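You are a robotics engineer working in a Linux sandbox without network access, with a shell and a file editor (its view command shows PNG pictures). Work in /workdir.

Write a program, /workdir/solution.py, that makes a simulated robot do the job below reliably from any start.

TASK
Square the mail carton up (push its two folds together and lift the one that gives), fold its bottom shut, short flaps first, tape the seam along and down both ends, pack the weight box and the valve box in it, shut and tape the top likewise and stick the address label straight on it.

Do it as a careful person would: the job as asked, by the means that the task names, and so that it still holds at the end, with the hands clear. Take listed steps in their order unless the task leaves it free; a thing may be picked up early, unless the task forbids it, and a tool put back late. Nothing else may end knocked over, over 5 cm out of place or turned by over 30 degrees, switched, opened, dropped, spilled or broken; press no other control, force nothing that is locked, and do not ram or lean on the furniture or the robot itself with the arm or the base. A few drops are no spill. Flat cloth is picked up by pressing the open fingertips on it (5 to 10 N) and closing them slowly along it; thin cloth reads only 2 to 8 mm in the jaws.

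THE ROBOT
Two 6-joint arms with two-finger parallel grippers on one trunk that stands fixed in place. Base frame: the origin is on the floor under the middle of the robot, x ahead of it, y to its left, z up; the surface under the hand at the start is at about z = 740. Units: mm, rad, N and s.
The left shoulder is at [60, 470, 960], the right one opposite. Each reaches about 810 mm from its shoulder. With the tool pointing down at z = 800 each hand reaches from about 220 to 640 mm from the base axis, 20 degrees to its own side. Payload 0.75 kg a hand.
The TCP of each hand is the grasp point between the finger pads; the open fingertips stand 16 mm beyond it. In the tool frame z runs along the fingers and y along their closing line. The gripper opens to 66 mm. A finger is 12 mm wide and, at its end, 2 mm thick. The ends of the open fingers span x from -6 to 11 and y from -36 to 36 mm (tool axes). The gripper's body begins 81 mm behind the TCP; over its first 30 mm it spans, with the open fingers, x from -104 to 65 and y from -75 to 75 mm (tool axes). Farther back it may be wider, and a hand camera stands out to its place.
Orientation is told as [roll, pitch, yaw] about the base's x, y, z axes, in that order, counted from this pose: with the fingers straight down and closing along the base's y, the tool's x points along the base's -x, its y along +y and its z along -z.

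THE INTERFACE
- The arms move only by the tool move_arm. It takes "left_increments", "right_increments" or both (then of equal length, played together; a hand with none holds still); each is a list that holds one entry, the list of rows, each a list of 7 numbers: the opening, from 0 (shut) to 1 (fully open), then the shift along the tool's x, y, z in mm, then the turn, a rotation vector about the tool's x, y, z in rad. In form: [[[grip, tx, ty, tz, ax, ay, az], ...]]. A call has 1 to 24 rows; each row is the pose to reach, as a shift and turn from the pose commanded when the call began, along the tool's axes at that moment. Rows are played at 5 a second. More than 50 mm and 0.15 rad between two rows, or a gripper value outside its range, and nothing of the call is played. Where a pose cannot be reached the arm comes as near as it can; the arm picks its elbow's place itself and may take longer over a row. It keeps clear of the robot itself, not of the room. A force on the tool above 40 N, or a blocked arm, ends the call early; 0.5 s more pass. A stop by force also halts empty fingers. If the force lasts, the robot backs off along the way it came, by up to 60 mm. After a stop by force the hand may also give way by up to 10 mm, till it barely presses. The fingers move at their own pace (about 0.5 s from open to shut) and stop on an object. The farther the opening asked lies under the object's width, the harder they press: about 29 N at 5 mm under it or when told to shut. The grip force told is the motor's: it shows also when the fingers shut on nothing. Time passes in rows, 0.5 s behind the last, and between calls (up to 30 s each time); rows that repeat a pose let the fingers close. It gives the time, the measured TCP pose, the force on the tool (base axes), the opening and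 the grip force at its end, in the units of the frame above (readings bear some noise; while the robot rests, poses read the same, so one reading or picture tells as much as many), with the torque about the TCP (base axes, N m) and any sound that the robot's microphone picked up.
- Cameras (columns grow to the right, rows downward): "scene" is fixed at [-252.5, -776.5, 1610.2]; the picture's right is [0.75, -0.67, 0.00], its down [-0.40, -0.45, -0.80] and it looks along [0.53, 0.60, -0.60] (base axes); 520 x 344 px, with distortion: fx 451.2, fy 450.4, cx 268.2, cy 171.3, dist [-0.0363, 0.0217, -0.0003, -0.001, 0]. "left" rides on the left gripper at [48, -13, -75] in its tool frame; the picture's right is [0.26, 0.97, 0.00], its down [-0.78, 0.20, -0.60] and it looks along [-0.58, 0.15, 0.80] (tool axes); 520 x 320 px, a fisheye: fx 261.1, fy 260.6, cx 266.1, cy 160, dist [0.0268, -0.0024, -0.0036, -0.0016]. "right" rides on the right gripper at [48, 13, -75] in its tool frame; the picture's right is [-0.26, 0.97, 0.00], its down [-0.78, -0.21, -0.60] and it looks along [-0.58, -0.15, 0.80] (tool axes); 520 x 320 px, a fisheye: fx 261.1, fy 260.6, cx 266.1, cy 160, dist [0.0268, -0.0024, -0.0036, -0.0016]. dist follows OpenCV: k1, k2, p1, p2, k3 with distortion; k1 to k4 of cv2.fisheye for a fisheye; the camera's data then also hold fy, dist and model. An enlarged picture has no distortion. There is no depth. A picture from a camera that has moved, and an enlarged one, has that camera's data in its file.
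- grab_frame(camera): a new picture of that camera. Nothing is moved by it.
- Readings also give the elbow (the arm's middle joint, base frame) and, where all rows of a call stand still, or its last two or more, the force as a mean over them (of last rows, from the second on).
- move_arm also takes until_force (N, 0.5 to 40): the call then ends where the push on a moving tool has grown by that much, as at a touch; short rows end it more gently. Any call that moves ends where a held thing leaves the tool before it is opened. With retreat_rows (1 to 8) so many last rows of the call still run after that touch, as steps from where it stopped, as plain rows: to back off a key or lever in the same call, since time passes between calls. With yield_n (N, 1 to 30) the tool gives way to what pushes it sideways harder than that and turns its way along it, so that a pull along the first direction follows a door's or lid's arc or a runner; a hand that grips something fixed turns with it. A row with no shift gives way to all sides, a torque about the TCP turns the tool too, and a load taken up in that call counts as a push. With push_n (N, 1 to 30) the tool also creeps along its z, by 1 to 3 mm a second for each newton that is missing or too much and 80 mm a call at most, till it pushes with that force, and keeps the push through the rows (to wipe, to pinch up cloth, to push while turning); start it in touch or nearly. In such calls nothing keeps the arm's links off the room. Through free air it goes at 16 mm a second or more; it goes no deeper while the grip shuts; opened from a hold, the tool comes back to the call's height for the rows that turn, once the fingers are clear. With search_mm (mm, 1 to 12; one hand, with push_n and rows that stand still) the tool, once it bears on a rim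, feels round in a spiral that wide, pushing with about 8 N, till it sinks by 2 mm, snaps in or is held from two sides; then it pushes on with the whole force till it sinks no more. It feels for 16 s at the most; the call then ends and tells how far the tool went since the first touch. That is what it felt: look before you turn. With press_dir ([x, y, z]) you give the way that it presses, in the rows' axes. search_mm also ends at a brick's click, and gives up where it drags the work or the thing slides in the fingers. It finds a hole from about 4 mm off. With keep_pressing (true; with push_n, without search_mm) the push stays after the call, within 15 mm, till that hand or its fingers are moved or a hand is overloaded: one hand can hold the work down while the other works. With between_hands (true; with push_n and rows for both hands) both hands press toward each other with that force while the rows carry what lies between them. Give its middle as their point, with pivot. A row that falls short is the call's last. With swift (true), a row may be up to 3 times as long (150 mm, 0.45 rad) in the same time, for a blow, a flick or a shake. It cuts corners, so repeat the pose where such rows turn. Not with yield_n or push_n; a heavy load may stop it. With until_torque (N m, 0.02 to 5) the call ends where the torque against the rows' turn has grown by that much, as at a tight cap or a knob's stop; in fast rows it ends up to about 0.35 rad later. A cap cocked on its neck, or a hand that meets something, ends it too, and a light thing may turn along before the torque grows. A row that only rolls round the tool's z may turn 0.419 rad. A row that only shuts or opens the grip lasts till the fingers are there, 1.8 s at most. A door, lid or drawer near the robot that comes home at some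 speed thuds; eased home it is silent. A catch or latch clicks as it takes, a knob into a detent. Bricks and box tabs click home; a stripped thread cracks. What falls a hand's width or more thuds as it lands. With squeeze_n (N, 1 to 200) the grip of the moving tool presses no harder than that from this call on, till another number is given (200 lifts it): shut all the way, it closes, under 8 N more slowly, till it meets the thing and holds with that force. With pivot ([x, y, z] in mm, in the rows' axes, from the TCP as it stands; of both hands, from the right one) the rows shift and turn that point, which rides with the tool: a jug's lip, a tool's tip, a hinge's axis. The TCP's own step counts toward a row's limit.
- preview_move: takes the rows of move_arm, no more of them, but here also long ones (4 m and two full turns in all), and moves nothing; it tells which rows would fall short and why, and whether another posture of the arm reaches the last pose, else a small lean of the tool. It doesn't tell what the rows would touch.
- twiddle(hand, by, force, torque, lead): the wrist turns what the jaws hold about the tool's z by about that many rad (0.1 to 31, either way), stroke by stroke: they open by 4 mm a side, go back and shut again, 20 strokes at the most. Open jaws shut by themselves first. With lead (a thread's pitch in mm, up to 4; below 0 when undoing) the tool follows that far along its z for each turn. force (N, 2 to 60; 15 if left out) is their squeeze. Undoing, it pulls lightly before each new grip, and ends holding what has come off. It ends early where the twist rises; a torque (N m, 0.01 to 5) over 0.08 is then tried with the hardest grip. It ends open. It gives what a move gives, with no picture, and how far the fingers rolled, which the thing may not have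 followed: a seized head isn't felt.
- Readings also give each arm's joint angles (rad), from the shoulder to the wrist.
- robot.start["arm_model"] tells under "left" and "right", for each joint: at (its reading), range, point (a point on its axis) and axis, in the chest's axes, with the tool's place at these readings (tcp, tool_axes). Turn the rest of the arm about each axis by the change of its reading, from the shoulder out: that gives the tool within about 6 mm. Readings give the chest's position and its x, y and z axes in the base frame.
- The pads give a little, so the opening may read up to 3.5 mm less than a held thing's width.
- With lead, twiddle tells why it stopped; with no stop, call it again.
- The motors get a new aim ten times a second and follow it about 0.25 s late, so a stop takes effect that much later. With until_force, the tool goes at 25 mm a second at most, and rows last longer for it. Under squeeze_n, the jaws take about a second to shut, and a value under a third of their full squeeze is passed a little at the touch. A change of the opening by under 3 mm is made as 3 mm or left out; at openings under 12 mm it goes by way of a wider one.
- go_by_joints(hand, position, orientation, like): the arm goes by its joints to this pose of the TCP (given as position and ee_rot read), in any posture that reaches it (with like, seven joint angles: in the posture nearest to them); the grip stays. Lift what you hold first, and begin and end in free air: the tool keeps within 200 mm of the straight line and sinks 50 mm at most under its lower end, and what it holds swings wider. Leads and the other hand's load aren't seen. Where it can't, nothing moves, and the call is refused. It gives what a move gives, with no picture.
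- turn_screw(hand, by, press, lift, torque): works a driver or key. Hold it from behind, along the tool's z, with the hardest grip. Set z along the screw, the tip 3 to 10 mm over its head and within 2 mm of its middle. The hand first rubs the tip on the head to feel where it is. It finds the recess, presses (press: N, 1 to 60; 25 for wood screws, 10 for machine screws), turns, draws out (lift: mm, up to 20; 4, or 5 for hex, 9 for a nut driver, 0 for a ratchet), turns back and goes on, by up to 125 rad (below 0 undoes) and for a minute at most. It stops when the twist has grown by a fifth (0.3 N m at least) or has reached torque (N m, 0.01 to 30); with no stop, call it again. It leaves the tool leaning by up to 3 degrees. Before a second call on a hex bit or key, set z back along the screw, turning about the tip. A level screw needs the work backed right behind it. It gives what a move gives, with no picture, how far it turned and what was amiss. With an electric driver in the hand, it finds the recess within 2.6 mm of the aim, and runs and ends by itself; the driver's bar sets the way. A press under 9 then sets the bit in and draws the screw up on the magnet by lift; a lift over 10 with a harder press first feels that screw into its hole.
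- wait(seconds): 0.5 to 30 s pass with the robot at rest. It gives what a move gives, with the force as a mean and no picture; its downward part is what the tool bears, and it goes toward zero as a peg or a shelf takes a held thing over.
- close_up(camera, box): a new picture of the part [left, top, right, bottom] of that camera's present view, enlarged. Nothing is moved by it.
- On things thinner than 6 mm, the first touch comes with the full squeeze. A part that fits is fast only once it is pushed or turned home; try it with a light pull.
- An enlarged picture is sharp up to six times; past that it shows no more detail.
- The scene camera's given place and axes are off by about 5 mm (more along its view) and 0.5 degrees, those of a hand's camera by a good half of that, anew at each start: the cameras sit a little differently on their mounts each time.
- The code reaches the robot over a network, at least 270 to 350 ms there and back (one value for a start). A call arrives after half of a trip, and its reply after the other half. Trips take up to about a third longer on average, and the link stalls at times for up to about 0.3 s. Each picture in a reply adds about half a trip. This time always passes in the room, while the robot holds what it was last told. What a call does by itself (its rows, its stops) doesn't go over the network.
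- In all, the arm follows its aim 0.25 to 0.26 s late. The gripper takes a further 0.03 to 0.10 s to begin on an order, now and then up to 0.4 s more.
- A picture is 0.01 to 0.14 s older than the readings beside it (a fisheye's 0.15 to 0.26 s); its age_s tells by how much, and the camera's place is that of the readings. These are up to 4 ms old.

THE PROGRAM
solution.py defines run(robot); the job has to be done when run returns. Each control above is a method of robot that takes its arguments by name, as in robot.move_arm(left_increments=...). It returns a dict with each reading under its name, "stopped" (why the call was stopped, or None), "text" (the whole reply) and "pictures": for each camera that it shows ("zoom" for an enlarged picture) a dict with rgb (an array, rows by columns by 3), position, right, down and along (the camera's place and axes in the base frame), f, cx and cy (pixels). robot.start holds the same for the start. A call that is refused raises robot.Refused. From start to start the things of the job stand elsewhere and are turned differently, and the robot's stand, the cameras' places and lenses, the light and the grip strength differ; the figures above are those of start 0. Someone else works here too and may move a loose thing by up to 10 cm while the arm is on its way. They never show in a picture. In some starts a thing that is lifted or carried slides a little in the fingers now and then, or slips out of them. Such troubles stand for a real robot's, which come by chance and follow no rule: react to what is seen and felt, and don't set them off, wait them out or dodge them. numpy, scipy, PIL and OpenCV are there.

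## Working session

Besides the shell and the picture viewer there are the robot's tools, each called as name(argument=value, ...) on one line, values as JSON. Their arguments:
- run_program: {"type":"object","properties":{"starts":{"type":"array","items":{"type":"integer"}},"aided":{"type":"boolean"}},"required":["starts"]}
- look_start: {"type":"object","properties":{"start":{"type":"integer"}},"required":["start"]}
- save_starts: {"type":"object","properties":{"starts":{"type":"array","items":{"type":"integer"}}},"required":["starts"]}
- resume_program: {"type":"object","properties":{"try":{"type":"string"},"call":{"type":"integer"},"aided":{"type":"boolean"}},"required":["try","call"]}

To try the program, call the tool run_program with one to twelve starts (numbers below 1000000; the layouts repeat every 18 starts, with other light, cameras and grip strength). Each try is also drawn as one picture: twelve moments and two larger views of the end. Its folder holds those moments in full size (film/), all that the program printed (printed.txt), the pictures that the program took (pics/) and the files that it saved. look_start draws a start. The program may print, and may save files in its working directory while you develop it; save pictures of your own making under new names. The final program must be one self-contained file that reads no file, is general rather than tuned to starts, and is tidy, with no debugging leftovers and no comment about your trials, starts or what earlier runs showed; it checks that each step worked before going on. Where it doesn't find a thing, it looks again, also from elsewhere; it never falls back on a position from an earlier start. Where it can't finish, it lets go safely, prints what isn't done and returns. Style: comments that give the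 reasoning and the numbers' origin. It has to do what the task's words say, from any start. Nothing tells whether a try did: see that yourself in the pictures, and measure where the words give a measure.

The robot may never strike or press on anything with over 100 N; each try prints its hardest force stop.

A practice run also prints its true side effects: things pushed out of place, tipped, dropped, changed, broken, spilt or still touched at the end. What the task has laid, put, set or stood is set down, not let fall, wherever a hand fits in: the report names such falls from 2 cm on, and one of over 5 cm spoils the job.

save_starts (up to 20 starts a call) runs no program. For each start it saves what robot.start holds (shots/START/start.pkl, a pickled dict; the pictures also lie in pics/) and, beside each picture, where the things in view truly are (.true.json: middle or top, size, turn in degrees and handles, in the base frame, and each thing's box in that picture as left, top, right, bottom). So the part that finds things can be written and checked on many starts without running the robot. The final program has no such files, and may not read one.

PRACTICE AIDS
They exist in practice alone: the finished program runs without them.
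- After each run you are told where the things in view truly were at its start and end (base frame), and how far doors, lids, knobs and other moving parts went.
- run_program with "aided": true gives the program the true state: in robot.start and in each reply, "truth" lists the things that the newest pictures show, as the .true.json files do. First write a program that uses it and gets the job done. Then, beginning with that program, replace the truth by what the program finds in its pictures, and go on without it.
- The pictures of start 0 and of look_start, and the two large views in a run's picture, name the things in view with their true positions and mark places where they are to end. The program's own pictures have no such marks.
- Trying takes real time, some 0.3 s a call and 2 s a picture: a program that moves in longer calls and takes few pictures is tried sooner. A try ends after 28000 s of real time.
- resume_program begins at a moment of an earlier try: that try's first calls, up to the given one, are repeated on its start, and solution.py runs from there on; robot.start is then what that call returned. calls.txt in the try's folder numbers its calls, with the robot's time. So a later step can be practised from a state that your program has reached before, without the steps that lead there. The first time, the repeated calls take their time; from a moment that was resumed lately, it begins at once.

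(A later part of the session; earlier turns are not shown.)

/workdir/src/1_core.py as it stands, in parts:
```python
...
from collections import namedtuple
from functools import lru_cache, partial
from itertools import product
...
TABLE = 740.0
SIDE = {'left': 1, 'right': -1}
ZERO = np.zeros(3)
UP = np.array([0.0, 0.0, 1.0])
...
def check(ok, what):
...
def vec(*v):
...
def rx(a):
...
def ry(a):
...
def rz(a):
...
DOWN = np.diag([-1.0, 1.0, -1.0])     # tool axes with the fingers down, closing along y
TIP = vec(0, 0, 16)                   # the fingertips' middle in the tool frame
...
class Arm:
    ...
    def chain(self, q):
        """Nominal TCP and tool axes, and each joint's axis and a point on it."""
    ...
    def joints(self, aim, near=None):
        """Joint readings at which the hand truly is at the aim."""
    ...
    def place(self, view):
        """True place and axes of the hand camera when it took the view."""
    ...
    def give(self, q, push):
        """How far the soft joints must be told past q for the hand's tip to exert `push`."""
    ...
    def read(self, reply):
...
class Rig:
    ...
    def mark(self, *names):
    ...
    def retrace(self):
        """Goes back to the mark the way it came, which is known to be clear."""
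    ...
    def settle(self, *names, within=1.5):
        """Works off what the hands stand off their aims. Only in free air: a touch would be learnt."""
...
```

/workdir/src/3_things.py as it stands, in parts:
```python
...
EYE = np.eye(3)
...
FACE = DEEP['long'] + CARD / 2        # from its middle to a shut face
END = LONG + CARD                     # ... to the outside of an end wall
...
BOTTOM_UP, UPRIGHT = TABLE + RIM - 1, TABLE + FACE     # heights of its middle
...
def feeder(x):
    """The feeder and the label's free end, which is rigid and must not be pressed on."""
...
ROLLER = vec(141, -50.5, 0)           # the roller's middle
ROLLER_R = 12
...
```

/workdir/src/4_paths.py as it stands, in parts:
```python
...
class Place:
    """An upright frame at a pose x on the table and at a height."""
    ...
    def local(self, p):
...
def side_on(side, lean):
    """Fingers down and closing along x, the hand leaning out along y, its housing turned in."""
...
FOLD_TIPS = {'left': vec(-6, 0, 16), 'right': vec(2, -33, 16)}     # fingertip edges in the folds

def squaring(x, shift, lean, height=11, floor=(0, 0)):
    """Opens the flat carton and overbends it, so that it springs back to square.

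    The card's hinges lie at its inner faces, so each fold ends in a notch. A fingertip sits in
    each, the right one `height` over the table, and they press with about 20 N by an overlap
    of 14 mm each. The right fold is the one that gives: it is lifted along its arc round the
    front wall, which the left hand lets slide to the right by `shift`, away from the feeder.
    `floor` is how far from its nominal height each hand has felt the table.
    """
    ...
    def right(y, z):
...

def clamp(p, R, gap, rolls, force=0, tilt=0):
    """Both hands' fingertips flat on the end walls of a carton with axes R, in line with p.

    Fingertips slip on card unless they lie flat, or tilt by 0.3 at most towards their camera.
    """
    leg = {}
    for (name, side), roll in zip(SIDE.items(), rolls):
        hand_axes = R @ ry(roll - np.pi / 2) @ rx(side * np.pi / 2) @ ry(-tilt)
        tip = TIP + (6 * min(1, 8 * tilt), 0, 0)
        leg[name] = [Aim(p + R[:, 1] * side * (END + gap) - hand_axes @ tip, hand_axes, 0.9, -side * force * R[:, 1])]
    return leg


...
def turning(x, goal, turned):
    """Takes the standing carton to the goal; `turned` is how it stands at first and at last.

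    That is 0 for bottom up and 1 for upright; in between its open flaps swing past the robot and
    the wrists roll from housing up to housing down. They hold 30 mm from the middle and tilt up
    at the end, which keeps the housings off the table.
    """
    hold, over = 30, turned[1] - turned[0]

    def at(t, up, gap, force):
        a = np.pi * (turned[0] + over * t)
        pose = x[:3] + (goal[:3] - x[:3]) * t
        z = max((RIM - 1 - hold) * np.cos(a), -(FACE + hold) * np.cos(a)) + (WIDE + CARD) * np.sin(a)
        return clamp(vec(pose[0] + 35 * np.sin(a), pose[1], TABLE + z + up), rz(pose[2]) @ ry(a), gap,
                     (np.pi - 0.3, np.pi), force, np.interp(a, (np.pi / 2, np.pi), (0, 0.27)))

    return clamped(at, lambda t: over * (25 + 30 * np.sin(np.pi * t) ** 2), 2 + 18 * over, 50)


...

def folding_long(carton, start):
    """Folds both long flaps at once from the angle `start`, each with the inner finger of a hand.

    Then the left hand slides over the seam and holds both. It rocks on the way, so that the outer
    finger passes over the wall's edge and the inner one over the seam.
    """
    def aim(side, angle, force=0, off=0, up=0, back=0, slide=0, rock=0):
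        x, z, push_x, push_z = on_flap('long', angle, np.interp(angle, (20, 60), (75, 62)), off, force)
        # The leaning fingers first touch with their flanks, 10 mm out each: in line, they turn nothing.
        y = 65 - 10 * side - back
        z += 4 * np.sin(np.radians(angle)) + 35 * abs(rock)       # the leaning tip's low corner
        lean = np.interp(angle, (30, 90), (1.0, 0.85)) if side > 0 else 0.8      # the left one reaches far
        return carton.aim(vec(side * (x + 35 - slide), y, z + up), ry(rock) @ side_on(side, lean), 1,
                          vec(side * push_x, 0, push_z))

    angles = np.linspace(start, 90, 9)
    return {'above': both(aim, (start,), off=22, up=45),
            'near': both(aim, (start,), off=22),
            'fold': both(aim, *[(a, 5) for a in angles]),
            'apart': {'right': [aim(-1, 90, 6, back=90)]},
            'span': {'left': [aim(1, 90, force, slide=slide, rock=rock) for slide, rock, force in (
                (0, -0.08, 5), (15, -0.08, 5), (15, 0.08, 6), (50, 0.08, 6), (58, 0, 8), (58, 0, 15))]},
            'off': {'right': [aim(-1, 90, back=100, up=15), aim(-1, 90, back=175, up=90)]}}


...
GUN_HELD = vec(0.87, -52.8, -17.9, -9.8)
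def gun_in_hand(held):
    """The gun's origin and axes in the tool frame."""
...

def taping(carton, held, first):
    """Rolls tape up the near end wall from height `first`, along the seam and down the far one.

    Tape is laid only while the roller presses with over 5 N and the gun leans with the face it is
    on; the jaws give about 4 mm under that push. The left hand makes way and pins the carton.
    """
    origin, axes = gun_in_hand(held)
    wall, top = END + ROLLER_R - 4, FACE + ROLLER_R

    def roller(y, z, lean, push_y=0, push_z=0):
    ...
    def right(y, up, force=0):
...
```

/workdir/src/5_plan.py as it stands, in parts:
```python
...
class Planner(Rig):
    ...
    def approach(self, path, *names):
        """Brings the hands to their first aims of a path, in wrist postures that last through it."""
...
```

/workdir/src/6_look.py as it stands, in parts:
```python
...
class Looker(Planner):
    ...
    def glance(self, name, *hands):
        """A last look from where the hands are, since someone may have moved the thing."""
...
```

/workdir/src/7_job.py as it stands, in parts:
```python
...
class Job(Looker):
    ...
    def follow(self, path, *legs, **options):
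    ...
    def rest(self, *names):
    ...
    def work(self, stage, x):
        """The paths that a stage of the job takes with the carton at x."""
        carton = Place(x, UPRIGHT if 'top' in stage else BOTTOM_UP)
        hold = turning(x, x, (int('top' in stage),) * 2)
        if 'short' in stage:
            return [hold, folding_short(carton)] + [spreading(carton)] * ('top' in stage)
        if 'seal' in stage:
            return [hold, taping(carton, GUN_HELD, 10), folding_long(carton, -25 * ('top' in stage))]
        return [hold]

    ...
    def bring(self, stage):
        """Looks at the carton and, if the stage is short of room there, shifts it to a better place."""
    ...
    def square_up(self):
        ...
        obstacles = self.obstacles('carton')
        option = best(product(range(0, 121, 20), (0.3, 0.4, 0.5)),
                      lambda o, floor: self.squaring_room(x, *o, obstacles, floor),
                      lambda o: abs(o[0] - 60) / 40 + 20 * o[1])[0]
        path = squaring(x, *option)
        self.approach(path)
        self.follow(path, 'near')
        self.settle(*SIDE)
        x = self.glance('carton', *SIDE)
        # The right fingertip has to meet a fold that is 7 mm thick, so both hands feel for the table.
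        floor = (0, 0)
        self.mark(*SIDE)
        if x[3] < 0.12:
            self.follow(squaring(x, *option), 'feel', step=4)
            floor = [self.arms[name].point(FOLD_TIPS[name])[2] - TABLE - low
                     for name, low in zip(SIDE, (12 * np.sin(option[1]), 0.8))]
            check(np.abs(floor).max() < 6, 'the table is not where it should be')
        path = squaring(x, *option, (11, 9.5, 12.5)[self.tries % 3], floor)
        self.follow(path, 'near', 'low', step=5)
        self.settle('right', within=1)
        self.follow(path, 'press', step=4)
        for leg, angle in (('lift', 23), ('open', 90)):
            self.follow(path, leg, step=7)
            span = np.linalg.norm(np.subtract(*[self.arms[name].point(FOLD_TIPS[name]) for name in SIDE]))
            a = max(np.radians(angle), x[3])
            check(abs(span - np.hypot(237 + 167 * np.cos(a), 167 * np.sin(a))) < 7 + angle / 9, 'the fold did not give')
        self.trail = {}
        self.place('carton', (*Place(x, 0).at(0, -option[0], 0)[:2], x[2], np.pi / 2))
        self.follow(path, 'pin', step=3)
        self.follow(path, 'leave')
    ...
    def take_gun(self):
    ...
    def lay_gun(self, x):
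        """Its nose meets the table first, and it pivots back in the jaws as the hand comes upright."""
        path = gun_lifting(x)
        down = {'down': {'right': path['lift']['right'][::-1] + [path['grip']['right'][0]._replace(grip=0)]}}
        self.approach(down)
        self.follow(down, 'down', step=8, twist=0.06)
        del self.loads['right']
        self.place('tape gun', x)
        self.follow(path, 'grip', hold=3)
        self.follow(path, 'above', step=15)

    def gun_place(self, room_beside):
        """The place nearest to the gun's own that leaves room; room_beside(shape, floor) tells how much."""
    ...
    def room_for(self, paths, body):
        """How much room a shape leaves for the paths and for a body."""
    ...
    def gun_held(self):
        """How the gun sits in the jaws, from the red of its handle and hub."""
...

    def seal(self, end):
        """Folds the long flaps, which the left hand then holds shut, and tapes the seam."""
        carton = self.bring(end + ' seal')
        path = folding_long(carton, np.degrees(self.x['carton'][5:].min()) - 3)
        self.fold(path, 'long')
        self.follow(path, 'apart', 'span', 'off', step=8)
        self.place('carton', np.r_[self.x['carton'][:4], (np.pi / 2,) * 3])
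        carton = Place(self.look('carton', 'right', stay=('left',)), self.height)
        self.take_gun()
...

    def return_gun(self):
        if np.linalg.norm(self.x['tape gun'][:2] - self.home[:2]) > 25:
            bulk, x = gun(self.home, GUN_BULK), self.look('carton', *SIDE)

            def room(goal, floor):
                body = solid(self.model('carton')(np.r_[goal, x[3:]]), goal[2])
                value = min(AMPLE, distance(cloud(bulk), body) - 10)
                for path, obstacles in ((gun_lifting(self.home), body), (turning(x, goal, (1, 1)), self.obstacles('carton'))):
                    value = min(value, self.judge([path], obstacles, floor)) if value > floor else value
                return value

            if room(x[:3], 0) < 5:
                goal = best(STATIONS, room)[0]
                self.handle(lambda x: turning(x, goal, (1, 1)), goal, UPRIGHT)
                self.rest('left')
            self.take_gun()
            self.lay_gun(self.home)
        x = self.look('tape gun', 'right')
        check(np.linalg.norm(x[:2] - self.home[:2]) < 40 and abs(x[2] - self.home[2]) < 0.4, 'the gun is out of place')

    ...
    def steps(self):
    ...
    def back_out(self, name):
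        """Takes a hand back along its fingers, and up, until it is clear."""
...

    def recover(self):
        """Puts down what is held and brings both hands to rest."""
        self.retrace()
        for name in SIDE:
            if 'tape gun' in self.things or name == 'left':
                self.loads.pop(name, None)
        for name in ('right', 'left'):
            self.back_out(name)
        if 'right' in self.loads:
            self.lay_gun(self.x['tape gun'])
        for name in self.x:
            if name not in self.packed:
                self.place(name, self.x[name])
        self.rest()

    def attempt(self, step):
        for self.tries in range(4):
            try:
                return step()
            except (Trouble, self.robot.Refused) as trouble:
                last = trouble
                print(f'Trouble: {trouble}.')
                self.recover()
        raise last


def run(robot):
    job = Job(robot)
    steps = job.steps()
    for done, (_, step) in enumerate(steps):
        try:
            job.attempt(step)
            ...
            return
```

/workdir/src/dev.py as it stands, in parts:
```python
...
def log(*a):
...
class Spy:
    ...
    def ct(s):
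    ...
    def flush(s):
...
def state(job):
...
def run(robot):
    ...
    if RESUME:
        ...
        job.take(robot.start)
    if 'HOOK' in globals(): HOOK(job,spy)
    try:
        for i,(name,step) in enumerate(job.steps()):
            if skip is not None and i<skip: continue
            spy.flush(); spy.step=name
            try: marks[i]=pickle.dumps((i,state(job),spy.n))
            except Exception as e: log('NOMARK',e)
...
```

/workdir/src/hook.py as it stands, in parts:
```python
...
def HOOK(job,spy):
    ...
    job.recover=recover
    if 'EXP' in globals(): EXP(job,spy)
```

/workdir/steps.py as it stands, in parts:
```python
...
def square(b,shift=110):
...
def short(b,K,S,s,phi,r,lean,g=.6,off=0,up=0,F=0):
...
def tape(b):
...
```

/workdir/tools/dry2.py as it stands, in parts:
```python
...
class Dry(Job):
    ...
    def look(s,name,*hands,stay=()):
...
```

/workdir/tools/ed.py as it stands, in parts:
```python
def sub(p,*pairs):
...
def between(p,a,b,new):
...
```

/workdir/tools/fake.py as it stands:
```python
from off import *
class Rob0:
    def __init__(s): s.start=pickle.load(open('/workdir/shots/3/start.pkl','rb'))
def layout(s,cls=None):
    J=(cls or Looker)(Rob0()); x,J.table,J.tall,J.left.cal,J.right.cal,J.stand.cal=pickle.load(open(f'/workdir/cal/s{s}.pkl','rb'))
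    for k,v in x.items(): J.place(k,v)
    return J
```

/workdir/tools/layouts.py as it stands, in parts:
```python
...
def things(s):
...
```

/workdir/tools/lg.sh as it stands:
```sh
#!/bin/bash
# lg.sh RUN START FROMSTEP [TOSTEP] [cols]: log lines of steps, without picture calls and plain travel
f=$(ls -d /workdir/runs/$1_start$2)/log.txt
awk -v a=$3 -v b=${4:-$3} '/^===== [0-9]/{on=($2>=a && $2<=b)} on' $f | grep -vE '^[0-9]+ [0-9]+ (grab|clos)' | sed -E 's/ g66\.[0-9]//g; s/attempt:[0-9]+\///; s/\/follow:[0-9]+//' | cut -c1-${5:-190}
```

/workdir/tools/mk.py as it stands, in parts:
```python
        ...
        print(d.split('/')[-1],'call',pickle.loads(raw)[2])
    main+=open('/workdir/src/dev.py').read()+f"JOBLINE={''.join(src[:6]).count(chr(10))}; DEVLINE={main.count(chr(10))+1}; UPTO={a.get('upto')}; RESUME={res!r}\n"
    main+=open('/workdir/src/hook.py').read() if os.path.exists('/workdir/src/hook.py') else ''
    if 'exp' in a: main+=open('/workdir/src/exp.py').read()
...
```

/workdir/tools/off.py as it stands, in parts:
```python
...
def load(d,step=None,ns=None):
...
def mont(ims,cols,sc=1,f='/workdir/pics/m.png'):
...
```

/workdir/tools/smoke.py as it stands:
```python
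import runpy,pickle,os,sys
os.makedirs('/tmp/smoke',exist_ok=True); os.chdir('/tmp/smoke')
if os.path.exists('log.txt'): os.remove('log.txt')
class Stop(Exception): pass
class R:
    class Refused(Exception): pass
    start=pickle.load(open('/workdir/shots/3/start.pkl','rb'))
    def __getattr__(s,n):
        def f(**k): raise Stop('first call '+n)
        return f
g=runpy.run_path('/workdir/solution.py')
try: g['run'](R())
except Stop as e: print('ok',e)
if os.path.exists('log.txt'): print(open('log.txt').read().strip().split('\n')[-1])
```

```bash
cd /workdir && grep -E "^~" runs/072_start3/log.txt | awk '$2>=256 && $2<=289 && ($2%2==0 || $1=="~~")' | sed 's/  */ /g;s/\[ /[/g' | cut -c3- | paste - - ; grep -E "^~" runs/072_start3/log.txt | awk '$2>=320 && $2<=356 && $2%3==0' | sed 's/  */ /g;s/\[ /[/g' | cut -c3- | paste - -; cd tools; python3 - <<'E'
from off import *
for s in (3,5):
    V,M,T=load(f'072_start{s}'); print([(v.n,v.cam[0]) for v in V if v.n>230][:12])
E
```

```text
256 aim [-132 52] ro [-1 -125 49] F [-4 -10] 22.0	258 aim [-134 59] ro [-1 -124 61] F [6 -6] 22.0
260 aim [-135 67] ro [-1 -125 67] F [4 -9] 21.7	262 aim [-133 74] ro [-1 -128 77] F [1 -10] 21.7
264 aim [-126 73] ro [1 -124 72] F [-12 0] 21.7	266 aim [-118 72] ro [0 -120 71] F [-11 -1] 21.7
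 268 aim [-117 68] ro [-2 -121 62] F [-11 0] 21.7 rip	270 aim [-116 65] ro [-2 -124 59] F [-12 5] 21.7
272 aim [-108 63] ro [-3 -124 59] F [-14 6] 21.7	274 aim [-101 62] ro [-3 -122 60] F [-15 9] 21.7
276 aim [-93 60] ro [-3 -118 61] F [-16 11] 21.7	278 aim [-86 60] ro [-2 -114 62] F [-15 13] 22.0
280 aim [-79 59] ro [-3 -110 63] F [-16 12] 22.0	282 aim [-72 59] ro [-3 -104 63] F [-15 13] 22.8
284 aim [-65 60] ro [-3 -104 62] F [-16 12] 22.8	286 aim [-59 60] ro [-3 -97 64] F [-15 14] 23.1
 287 aim [-56 61] ro [-1 -56 62] F [-6 8] 21.7 snap rip	288 aim [-53 61] ro [-2 -53 62] F [-4 8] 21.7
321 aim [101 62] ro [-4 103 55] F [-8 -4] 22.0	324 aim [114 65] ro [-6 117 56] F [-9 -6] 22.0
327 aim [118 65] ro [-4 122 56] F [-10 -5] 22.0	330 aim [123 64] ro [-4 123 56] F [-10 -4] 22.0
333 aim [127 61] ro [-3 119 57] F [-10 -5] 21.7	336 aim [130 56] ro [-2 115 58] F [-9 -6] 21.7
339 aim [132 48] ro [1 112 58] F [1 1] 21.7	342 aim [132 37] ro [2 108 55] F [4 8] 22.0
345 aim [132 25] ro [4 107 47] F [4 10] 22.8	348 aim [132 14] ro [6 102 46] F [5 15] 23.1
351 aim [131 3] ro [9 101 38] F [4 14] 24.5	354 aim [132 -5] ro [10 101 30] F [9 10] 26.9
[(393, 'l'), (394, 'r'), (395, 's'), (398, 'l'), (399, 'r'), (400, 's'), (410, 'l'), (411, 'r'), (412, 's'), (422, 'l'), (423, 'r'), (424, 's')]
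[(363, 'l'), (364, 'r'), (365, 's'), (368, 'l'), (369, 'r'), (370, 's'), (372, 'r'), (373, 's'), (376, 'r'), (377, 's'), (393, 'l'), (394, 'r')]
```

```bash
cd /workdir/tools && python3 unf.py 072_start3 393,394,395 072_start5 363,364,365; cd ..; tools/lg.sh 072 3 6 6 | grep -E "K\[" | sed 's/ [lr]\[.*| / /' | cut -c1-70 | tail -6; tools/lg.sh 072 5 6 6 | grep -E "K\[" | sed 's/ [lr]\[.*| / /' | cut -c1-70 | tail -6
```

```text
206 559 seal:391/take_gun:326 K[414 -212 876] y37 t90 bb90 bt-1 fb90 f
293 674 seal:408 K[413 -213 876] y37 t90 bb90 bt-2 fb90 ft3 lb95 lt-0 
383 777 seal:411 K[414 -212 876] y37 t90 bb90 bt-1 fb90 ft2 lb94 lt-0 
391 809 seal:417 K[414 -213 876] y37 t90 bb90 fb90 ft2 lb94 lt-0 lw90 
392 812 seal:417 K[414 -212 876] y37 t90 bb90 bt-1 fb90 ft2 lb94 lt-0 
@ look carton [411 -213 37 0 90 110 89] err [-3.6 -0.4 -0.2] n523 w0.0
@ look carton [405 -209 35 -1 90 109 94] err [-0.4 -0.9 0.5] n400 w0.0
179 516 seal:391/take_gun:326 K[405 -209 876] y34 t90 bb90 bt-0 fb90 f
263 629 seal:408 K[396 -201 876] y35 t90 bb90 bt-2 fb90 ft3 lb95 lt-0 
353 730 seal:411 K[397 -200 876] y35 t90 bb90 bt-1 fb90 ft2 lb94 lt-0 
361 765 seal:417 K[397 -200 876] y35 t90 bb90 bt-1 fb90 ft2 lb94 lt-0 
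@ look carton [397 -200 35 1 91 140 91] err [0.2 0.2 0.1] n594 w0.00 s
```

View /workdir/pics/m.png

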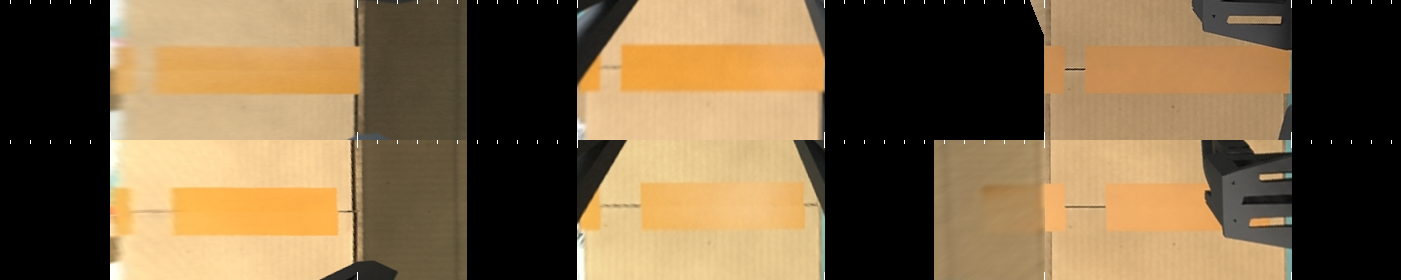

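```bash
cd /workdir/tools && python3 - <<'E'
from off import *
ims=[]
for s,ns in ((3,(393,)),(5,(363,368))):
    V,M,T=load(f'072_start{s}',ns=ns); ims+=[np.uint8(255*(v.rgb/255)**.55) for v in V]
mont(ims,3,.9)
E
```

```text
(no output)
```

View /workdir/pics/m.png

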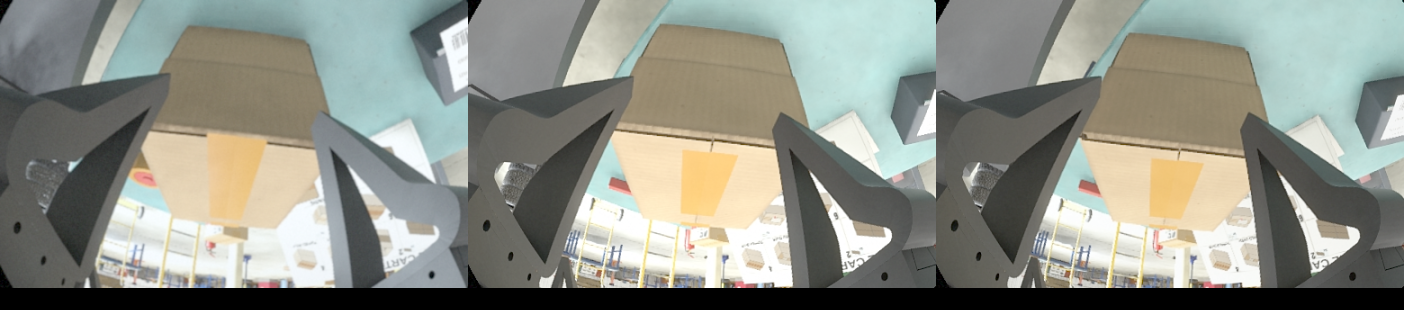

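```bash
cd /workdir
cd tools; python3 - <<'E'
from fake import *
def C(a,aim,tip=TIP):
    q=a.joints(aim); a.tip=tip; p0,R0=a.chain(q)[:2]; o=[]
    for f in EYE:
        p,R=a.chain(q+a.give(q,f*.1))[:2]; o.append((p+R@tip-p0-R0@tip)*10)
    return np.array(o).T
np.set_printoptions(precision=2)
for L,x in ((0,(356,-50,5)),(3,(358,-92,0)),(10,(361,-204,-1)),(5,(380,-94,15))):
    J=layout(L); x=vec(x[0],x[1],np.radians(x[2]),.035); p=squaring(x,60,.3); R=rz(x[2])
    print(L,*[(h,(R.T@C(J.arms[h],p['press'][h][0])@R)[:,1],(R.T@C(J.arms[h],p['press'][h][0])@R)[2,2].round(2)) for h in SIDE])
c=Place(vec(410,-210,.5),BOTTOM_UP); p=taping(c,GUN_HELD,5); o,ax=gun_in_hand(GUN_HELD)
for leg in ('touch','start','along','down'): print(leg,(c.R.T@C(J.right,p[leg]['right'][-1],o+ax@ROLLER)@c.R)[:,1:].T.ravel())
p=folding_long(c,0)
for k in (0,4,7): print(k,*[(c.R.T@C(J.arms[h],p['fold'][h][k])@c.R)[:,[0,2]].T.ravel() for h in SIDE])
E
cd ..; for s in 3 5; do tools/lg.sh 072 $s 3 3 | grep -E "square_up:26[68]" | cut -c1-175; done;  tools/lg.sh 072 10 3 3 | grep -E "square_up:2(59|64)" | cut -c1-175
```

```text
0 ('left', array([ 0.24,  1.35, -0.89]), np.float64(1.48)) ('right', array([-0.13,  1.02,  0.22]), np.float64(0.77))
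3 ('left', array([ 0.5 ,  1.4 , -0.86]), np.float64(1.72)) ('right', array([-0.08,  0.84,  0.19]), np.float64(0.61))
10 ('left', array([ 1.01,  1.43, -0.99]), np.float64(2.38)) ('right', array([-0.24,  0.8 ,  0.  ]), np.float64(0.46))
5 ('left', array([ 0.25,  1.24, -1.06]), np.float64(1.76)) ('right', array([-0.21,  1.44,  0.02]), np.float64(0.94))
touch [-0.06  2.6   0.49  0.85  0.49  1.77]
start [0.02 3.18 0.24 0.99 0.24 1.83]
along [-0.26  2.68 -0.49  0.52 -0.49  1.66]
down [-0.22  2.51 -0.41  0.53 -0.41  1.77]
0 [ 3.74  0.47  0.11  0.11 -0.27  3.51] [ 0.8  -0.31  0.29  0.29  0.2   0.97]
4 [ 3.7   0.25  0.08  0.08 -0.41  3.48] [ 0.82 -0.35  0.32  0.32  0.19  1.09]
7 [ 3.72  0.18  0.06  0.06 -0.56  3.41] [ 0.88 -0.37  0.39  0.39  0.18  1.11]
116 259 square_up:266 l[365 34 756] e[6 12 0] F[-12 30 15] g38.8 r[362 -353 774] e[2 -14 -2] F[-7 -21 9] | C[367, -92, 742] y-1 t0 bb0 bt0 fb0 ft0 lb0 lt0 lw2 rb-0
117 262 square_up:268 l[366 34 756] e[7 12 1] F[4 7 3] g38.8 r[361 -341 836] e[1 -11 0] F[-1 -10 -3] | C[367, -94, 742] y-1 t0 bb0 bt0 fb0 ft0 lb0 lt0 lw24 rb-0
118 267 square_up:268 l[370 -13 756] e[11 7 3] F[1 10 8] g38.8 r[364 -248 938] e[4 -5 9] F[-5 -5 13] g65.8 | K[370 -152 832] y-1 t2 bb0 bt0 fb0 ft0 lb0 lt0 lw90 rb-0
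88 202 square_up:266 l[350 25 757] e[1 11 0] F[-16 30 17] g39.3 r[452 -350 774] e[6 -16 -1] F[12 -14 -5] | C[383, -98, 742] y15 t0 bb0 bt0 fb0 ft0 lb0 lt0 lw2 rb-0
89 204 square_up:268 l[351 23 757] e[3 8 0] F[0 4 -2] g39.3 r[449 -339 837] e[6 -14 2] F[3 -11 -3] | C[385, -101, 742] y15 t0 bb0 bt0 fb0 ft0 lb0 lt0 lw24 rb-0
90 210 square_up:268 l[366 -19 756] e[6 7 2] F[-6 17 14] g38.9 r[424 -245 938] e[4 -4 10] F[-5 -5 10] g65.8 | K[401 -153 832] y14 t2 bb0 bt0 fb0 ft0 lb0 lt0 lw90 rb-0
128 353 square_up:259 l[362 -54 758] e[2 -1 8] F[-7 16 13] g40.7 r[355 -479 766] e[-3 0 4] F[-21 0 32] g64.8
129 355 square_up:264 l[360 -51 771] e[0 1 -2] F[4 -8 -4] g40.5 r[357 -479 782] e[-1 0 -2] F[-1 0 -6] g65.9
130 357 square_up:264 l[361 -62 758] e[1 -2 3] F[-7 11 6] g40.5 r[357 -470 775] e[-1 1 -1] F[1 -1 4] g65.9
```

```bash
cd /workdir && python3 - <<'E'
import sys; sys.path.insert(0,'tools')
from ed import *
between('4_paths.py','def squaring(','def clamp(','''def squaring(x, shift, lean, height=10):
    """Opens the flat carton and overbends it, so that it springs back to square.

    The card's hinges lie at its inner faces, so each fold ends in a notch. A fingertip sits in
    each, the right one `height` over the table, and they press with about 15 N by an overlap
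    of 12 mm each. The right fold is the one that gives: it is lifted along its arc round the
    front wall, which the left hand lets slide to the right by `shift`, away from the feeder.
    """
    c = Place(x, TABLE)
    fold, start = 116 - shift, np.degrees(x[3]) * (x[3] > 0.12)

    def left(y, z, lean):
        return c.aim(vec(0, y, z), side_on(1, lean), 0.6, tip=FOLD_TIPS['left'])

    def notch(angle, press, fold=fold, up=0):
        a, radius = np.radians(angle), 168 - press
        point = vec(0, fold - 237.5 - radius * np.cos(a), max(height, 6 + radius * np.sin(a)) + up)
        return c.aim(point, rx(0.3) @ DOWN, 1, tip=FOLD_TIPS['right'])

    def opening(*angles):
        leg = {'left': [], 'right': []}
        for angle in np.maximum(angles, start):
            part = np.clip((angle - max(start, 20)) / 70, 0, 1)
            overlap = np.interp(angle, (8, 30, 60, 90), (12, 10, 5, 2))
            slant = np.interp(angle, (20, 90), (lean, 0.85))      # keeps the housing off the rising wall
            y = 116 - shift * part
            leg['left'].append(left(y - overlap, max(2, 12 * np.sin(slant) - 0.5), slant))
            leg['right'].append(notch(angle, np.interp(angle, (20, 40, 90), (0, 6, 10)), y + overlap))
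        return leg

    slant = np.interp(start, (20, 90), (lean, 0.85))
    # The left arm goes first: pushing at full stretch, its joints' friction would read as an overload.
    return {'above': {'left': [left(136, 130, slant)], 'right': [notch(start, -18, 116, 118)]},
            'near': {'left': [left(136, 20, slant)], 'right': [notch(start, -18, 116, 8)]},
            'low': {'left': [left(128, 2, slant)], 'right': [notch(start, -15, 116)]},
            'back up': {'left': opening(0)['left']},
            'press': {'right': opening(0)['right']},
            'lift': opening(8, 16, 23),
            'open': opening(30, 40, 50, 60, 70, 80, 90),
            'pin': {'right': [notch(95, 14, fold + 2)]},
            'leave': {'left': [left(fold + 40, 14, 0.85), left(fold + 50, 100, 0.7)]},
            'over': {'right': [notch(a, np.interp(a, (105, 134), (12, 4))) for a in (100, 106, 113, 120, 127, 134)]},
            'back': {'right': [notch(a, 3) for a in (130, 120, 110, 100, 90)]},
            'off': {'right': [notch(90, -12, fold - 8), notch(90, -70, fold - 50)]}}


''')
between('4_paths.py','def taping(','PINCH =','''def taping(carton, held, force):
    """Rolls tape up the near end wall, along the seam and down the far one, 60 mm on each wall.

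    Tape takes only where the roller presses with over 4 N. The roller would catch on the edges,
    so it is lifted round them and pressed on only once it has landed. The gun leans as the arm's
    reach allows, and on the far wall so far that its blade stays clear. Halfway, when the tape
    holds the flaps, the left hand makes way and pins the carton beside the seam.
    """
    origin, axes = gun_in_hand(held)
    wall, top = END + ROLLER_R, FACE + ROLLER_R

    def roller(y, z, lean, push_y=0, push_z=0):
        R = rx(-lean) @ np.array([[0, 0, -1], [0, -1, 0], [-1, 0, 0]])
        push = vec(0, push_y, push_z + 2)         # the gun's weight comes to 2 N at the roller
        give = 3 * (push @ R[:, 1]) * R[:, 1] + 0.3 * push       # mm a newton, of the jaws and of the card
        return carton.aim(vec(0, y, z) + give, R @ axes.T, 0, push, origin + axes @ ROLLER)

    def seam(*ys):
        return [roller(y, top, np.interp(y, (-112, -40, 114), (-0.5, 0, 0.75)), 0, -force - 2) for y in ys]

    def pin(up, force=0):
        return carton.aim(vec(70, 70 + up / 3, FACE + 2 + up), ry(0.7) @ side_on(1, 0.7), 0, -force * UP)

    return {'show': {'right': [roller(-240, 15, 0)]},
            'near': {'right': [roller(-160, 3, -0.6)]},
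            'touch': {'right': [roller(-wall, 3, -0.6), roller(-wall, 3, -0.6, force)]},
            'up': {'right': [roller(-wall, 42, -0.6, force)]},
            'corner': {'right': [roller(-wall - 3, 42, -0.6), roller(-wall, top + 8, -0.55), roller(-112, top + 8, -0.5),
                                 roller(-112, top, -0.5), *seam(-112)]},
            'start': {'right': seam(-94, -76, -58, -40)},
            'pin': {'left': [carton.aim(vec(0, 55, FACE + 30), side_on(1, 0.85), 1), pin(25), pin(0), pin(0, HOLD)]},
            'along': {'right': seam(-14, 12, 38, 64, 90, 115)},
            'over': {'right': [roller(115, top, 0.75), roller(124, top + 3, 0.8), roller(wall, top - 3, 0.85),
                               roller(wall + 4, 50, 0.9), roller(wall + 4, 39, 0.9)]},
            'press': {'right': [roller(wall, 39, 0.9), roller(wall, 39, 0.9, -force)]},
            'down': {'right': [roller(wall, -1, 0.9, -force)]},
            'cut': {'right': [roller(wall, -1, 0.75, -5), roller(wall + 3, -1, 0.62, -5), roller(155, 0, 0.6),
                              roller(155, 40, 0.4), roller(150, 110, 0.2)]},
            'off': {'left': [pin(0), pin(60)], 'right': [roller(100, 130, 0), roller(-150, 130, 0)]}}


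''')
sub('4_paths.py',"(58, 0, 8), (58, 0, 15))]}","(58, 0, 8), (58, 0, HOLD))]}",
"def folding_long(carton, start):","HOLD = 19         # N on the shut flaps; the table then holds the carton against 8 N from the side\n\n\ndef folding_long(carton, start):",
"""    hold, over = 30, turned[1] - turned[0]
""","""    hold, over = 30, turned[1] - turned[0]
    x = vec(x[0], x[1], min(x[2], 0.52))      # as far as the right wrist bends; the squeeze aligns the carton
""")
between('7_job.py',"        # The right fingertip has to meet","        for leg, angle in (('lift'",'''        # The right fingertip finds the notch only within 2 mm of the right height.
        path = squaring(self.glance('carton', *SIDE), *option, (10, 8, 12, 6.5, 13.5)[self.tries])
        x = self.x['carton']
        self.mark(*SIDE)
        self.follow(path, 'near', 'low', step=5)
        self.settle('right', within=1)
        self.follow(path, 'back up', 'press', step=4)
''')
sub('7_job.py',"""        x = self.glance('carton', *SIDE)
        # The right fingertip finds the notch only within 2 mm of the right height.
        path = squaring(self.glance('carton', *SIDE), *option, (10, 8, 12, 6.5, 13.5)[self.tries])
        x = self.x['carton']
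""","""        x = self.glance('carton', *SIDE)
        # The right fingertip finds the notch only within 2 mm of the right height.
        path = squaring(x, *option, (10, 8, 12, 6.5, 13.5)[self.tries])
""","taping(carton, GUN_HELD, 10)","taping(carton, GUN_HELD, 6)","for self.tries in range(4):","for self.tries in range(5):")
between('7_job.py',"    def seal(self, end):","    def return_gun(",'''    def tape(self):
        """Runs the gun over the carton. The tape rips off the roll every 20 mm, and snaps at a gap."""
        carton, force = Place(self.x['carton'], self.height), 6 + min(self.tries, 2)
        self.approach(taping(carton, GUN_HELD, force), 'right')
        self.settle('right')
        held = self.gun_held()
        origin, axes = gun_in_hand(held)
        self.right.tip = origin + axes @ ROLLER
        path = taping(carton, held, force)
        self.follow(path, 'near')
        self.settle('right')
        sounds = []
        for legs in (('touch', 'up'), ('corner', 'start', 'pin', 'along'), ('over', 'press', 'down')):
            self.heard = []
            for leg in legs:
                for name, aims in path[leg].items():
                    for aim in aims:      # a reply names three sounds at most
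                        self.move({name: aim}, step=12 if name == 'left' else 5)
            sounds.append(self.heard)
        self.follow(path, 'cut', step=8)
        self.follow(path, 'off')
        return all(heard.count('rip') >= n for heard, n in zip(sounds, (3, 12, 3))) and 'snap' not in sounds[1]

    def seal(self, end):
        """Folds the long flaps, which the left hand then holds shut, and tapes the seam."""
        carton = self.bring(end + ' seal')
        path = folding_long(carton, min(90, np.degrees(self.x['carton'][5:].min())) - 3)
        self.fold(path, 'long')
        self.follow(path, 'apart', 'span', 'off', step=8)
        self.place('carton', np.r_[self.x['carton'][:4], (np.pi / 2,) * 3])
        self.look('carton', 'right', stay=('left',))
        self.take_gun()
        taped = self.tape()
        later = self.work('top seal', self.x['carton']) if end == 'bottom' else []
        self.lay_gun(self.gun_place(self.room_for(later[:1], self.things['carton'])))
        check(taped, 'the tape did not take all along')

''')
between('7_job.py',"    def recover(self):","def run(robot)",'''    def recover(self):
        """Puts down what is held and brings both hands to rest, as far as each part of that goes."""
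        with suppress(Trouble):
            self.retrace()
        for name in ('right', 'left'):
            if 'tape gun' in self.things or name == 'left':
                self.loads.pop(name, None)
            with suppress(Trouble):
                self.back_out(name)
        if 'right' in self.loads:
            with suppress(Trouble):
                self.lay_gun(self.x['tape gun'])
        for name in self.x:
            if name not in self.packed:
                self.place(name, self.x[name])
        with suppress(Trouble):
            self.rest()

    def attempt(self, step):
        for self.tries in range(5):
            try:
                return step()
            except (Trouble, self.robot.Refused) as trouble:
                last = trouble
                print(f'Trouble: {trouble}.')
                self.recover()
        raise last


''')
sub('7_job.py',"        del self.loads['right']\n        self.place('tape gun', x)","        del self.loads['right']\n        self.right.tip = TIP\n        self.place('tape gun', x)")
sub('1_core.py',"from functools import","from contextlib import suppress\nfrom functools import")
s=open('src/dev.py').read()
s=s.replace("    if 'HOOK' in globals(): HOOK(job,spy)\n","    spy.marks=marks\n    if 'HOOK' in globals(): HOOK(job,spy)\n")
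s=s.replace("        for i,(name,step) in enumerate(job.steps()):\n","        if skip is not None and skip>=50: spy.step='resumed'; skip-=49; AFTER(job,spy,skip-1)\n        for i,(name,step) in enumerate(job.steps()):\n")
s=s.replace("spy.flush(); spy.step=name\n","spy.flush(); spy.step=name; spy.i=i\n")
open('src/dev.py','w').write(s)
s=open('src/hook.py').read()
s=s.replace("    if 'EXP' in","""    tape=job.tape
    def taped():
        spy.flush(); spy.marks[50+getattr(spy,'i',0)]=pickle.dumps((50+getattr(spy,'i',0),state(job),spy.n)); r=tape(); spy.flush(); log('@ taped',r); return r
    job.tape=taped
    if 'EXP' in""")
s+='''def AFTER(job,spy,i):
    job.tape(); job.lay_gun(job.x['tape gun']); job.look('carton',*SIDE)
'''
open('src/hook.py','w').write(s)
E
cat > src/exp.py <<'E'
def EXP(job,spy):
    move=job.move
    def fine(paths,**o):
        c=Place(job.x.get('carton',ZERO),job.height or 0)
        if job.right.tip is not TIP and list(paths)==['right']:
            n=len(job.heard); move(paths,**o); a=job.right; r=spy.pending[2]; spy.pending=None
            ro=c.local(a.point(a.tip)); am=c.local(a.aim.p+a.aim.R@a.tip)
            log('~',spy.n,'aim',am[1:].round().astype(int),'ro',ro.round().astype(int),'F',(c.R.T@r['right_wrist_force']).round().astype(int)[1:],a.gap,*job.heard[n:])
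        elif 'shut' in spy.step and len(paths)==2 and not isinstance(paths['left'],Aim) and len(paths['left'])==9:
            for l,r in zip(paths['left'],paths['right']):
                move({'left':l,'right':r},**o); spy.pending=None
                log('^',*[(c.local(a.point(vec(0,33*k,16)))).round().astype(int) for a in (job.left,job.right) for k in (1,-1) if abs(c.local(a.point(vec(0,33*k,16)))[0])<abs(c.local(a.p)[0])],spy.ct())
        else: move(paths,**o)
    job.move=fine
E
python3 tools/mk.py upto=9 exp && python3 tools/smoke.py && tools/par.sh dry2.py 9 -- 0 5
```

```text
Stop: first call move_arm
L 0 cpu 23 robot 596 s  |4: B>400,-186,25 |6: B>410,-214,28 gun[ 0 -40] gun[ 0 -80] |7: U>400,-193,25 
L 5 cpu 70 robot 506 s  |4: B>390,-186,16 |6: B>400,-207,28 gun[ 0 -20] |7: U>370,-207,16 gun[0 0] TROUBLE a place is out of reach @['turn_over', 'handle', 'handle', 'approach'] (38s)
```

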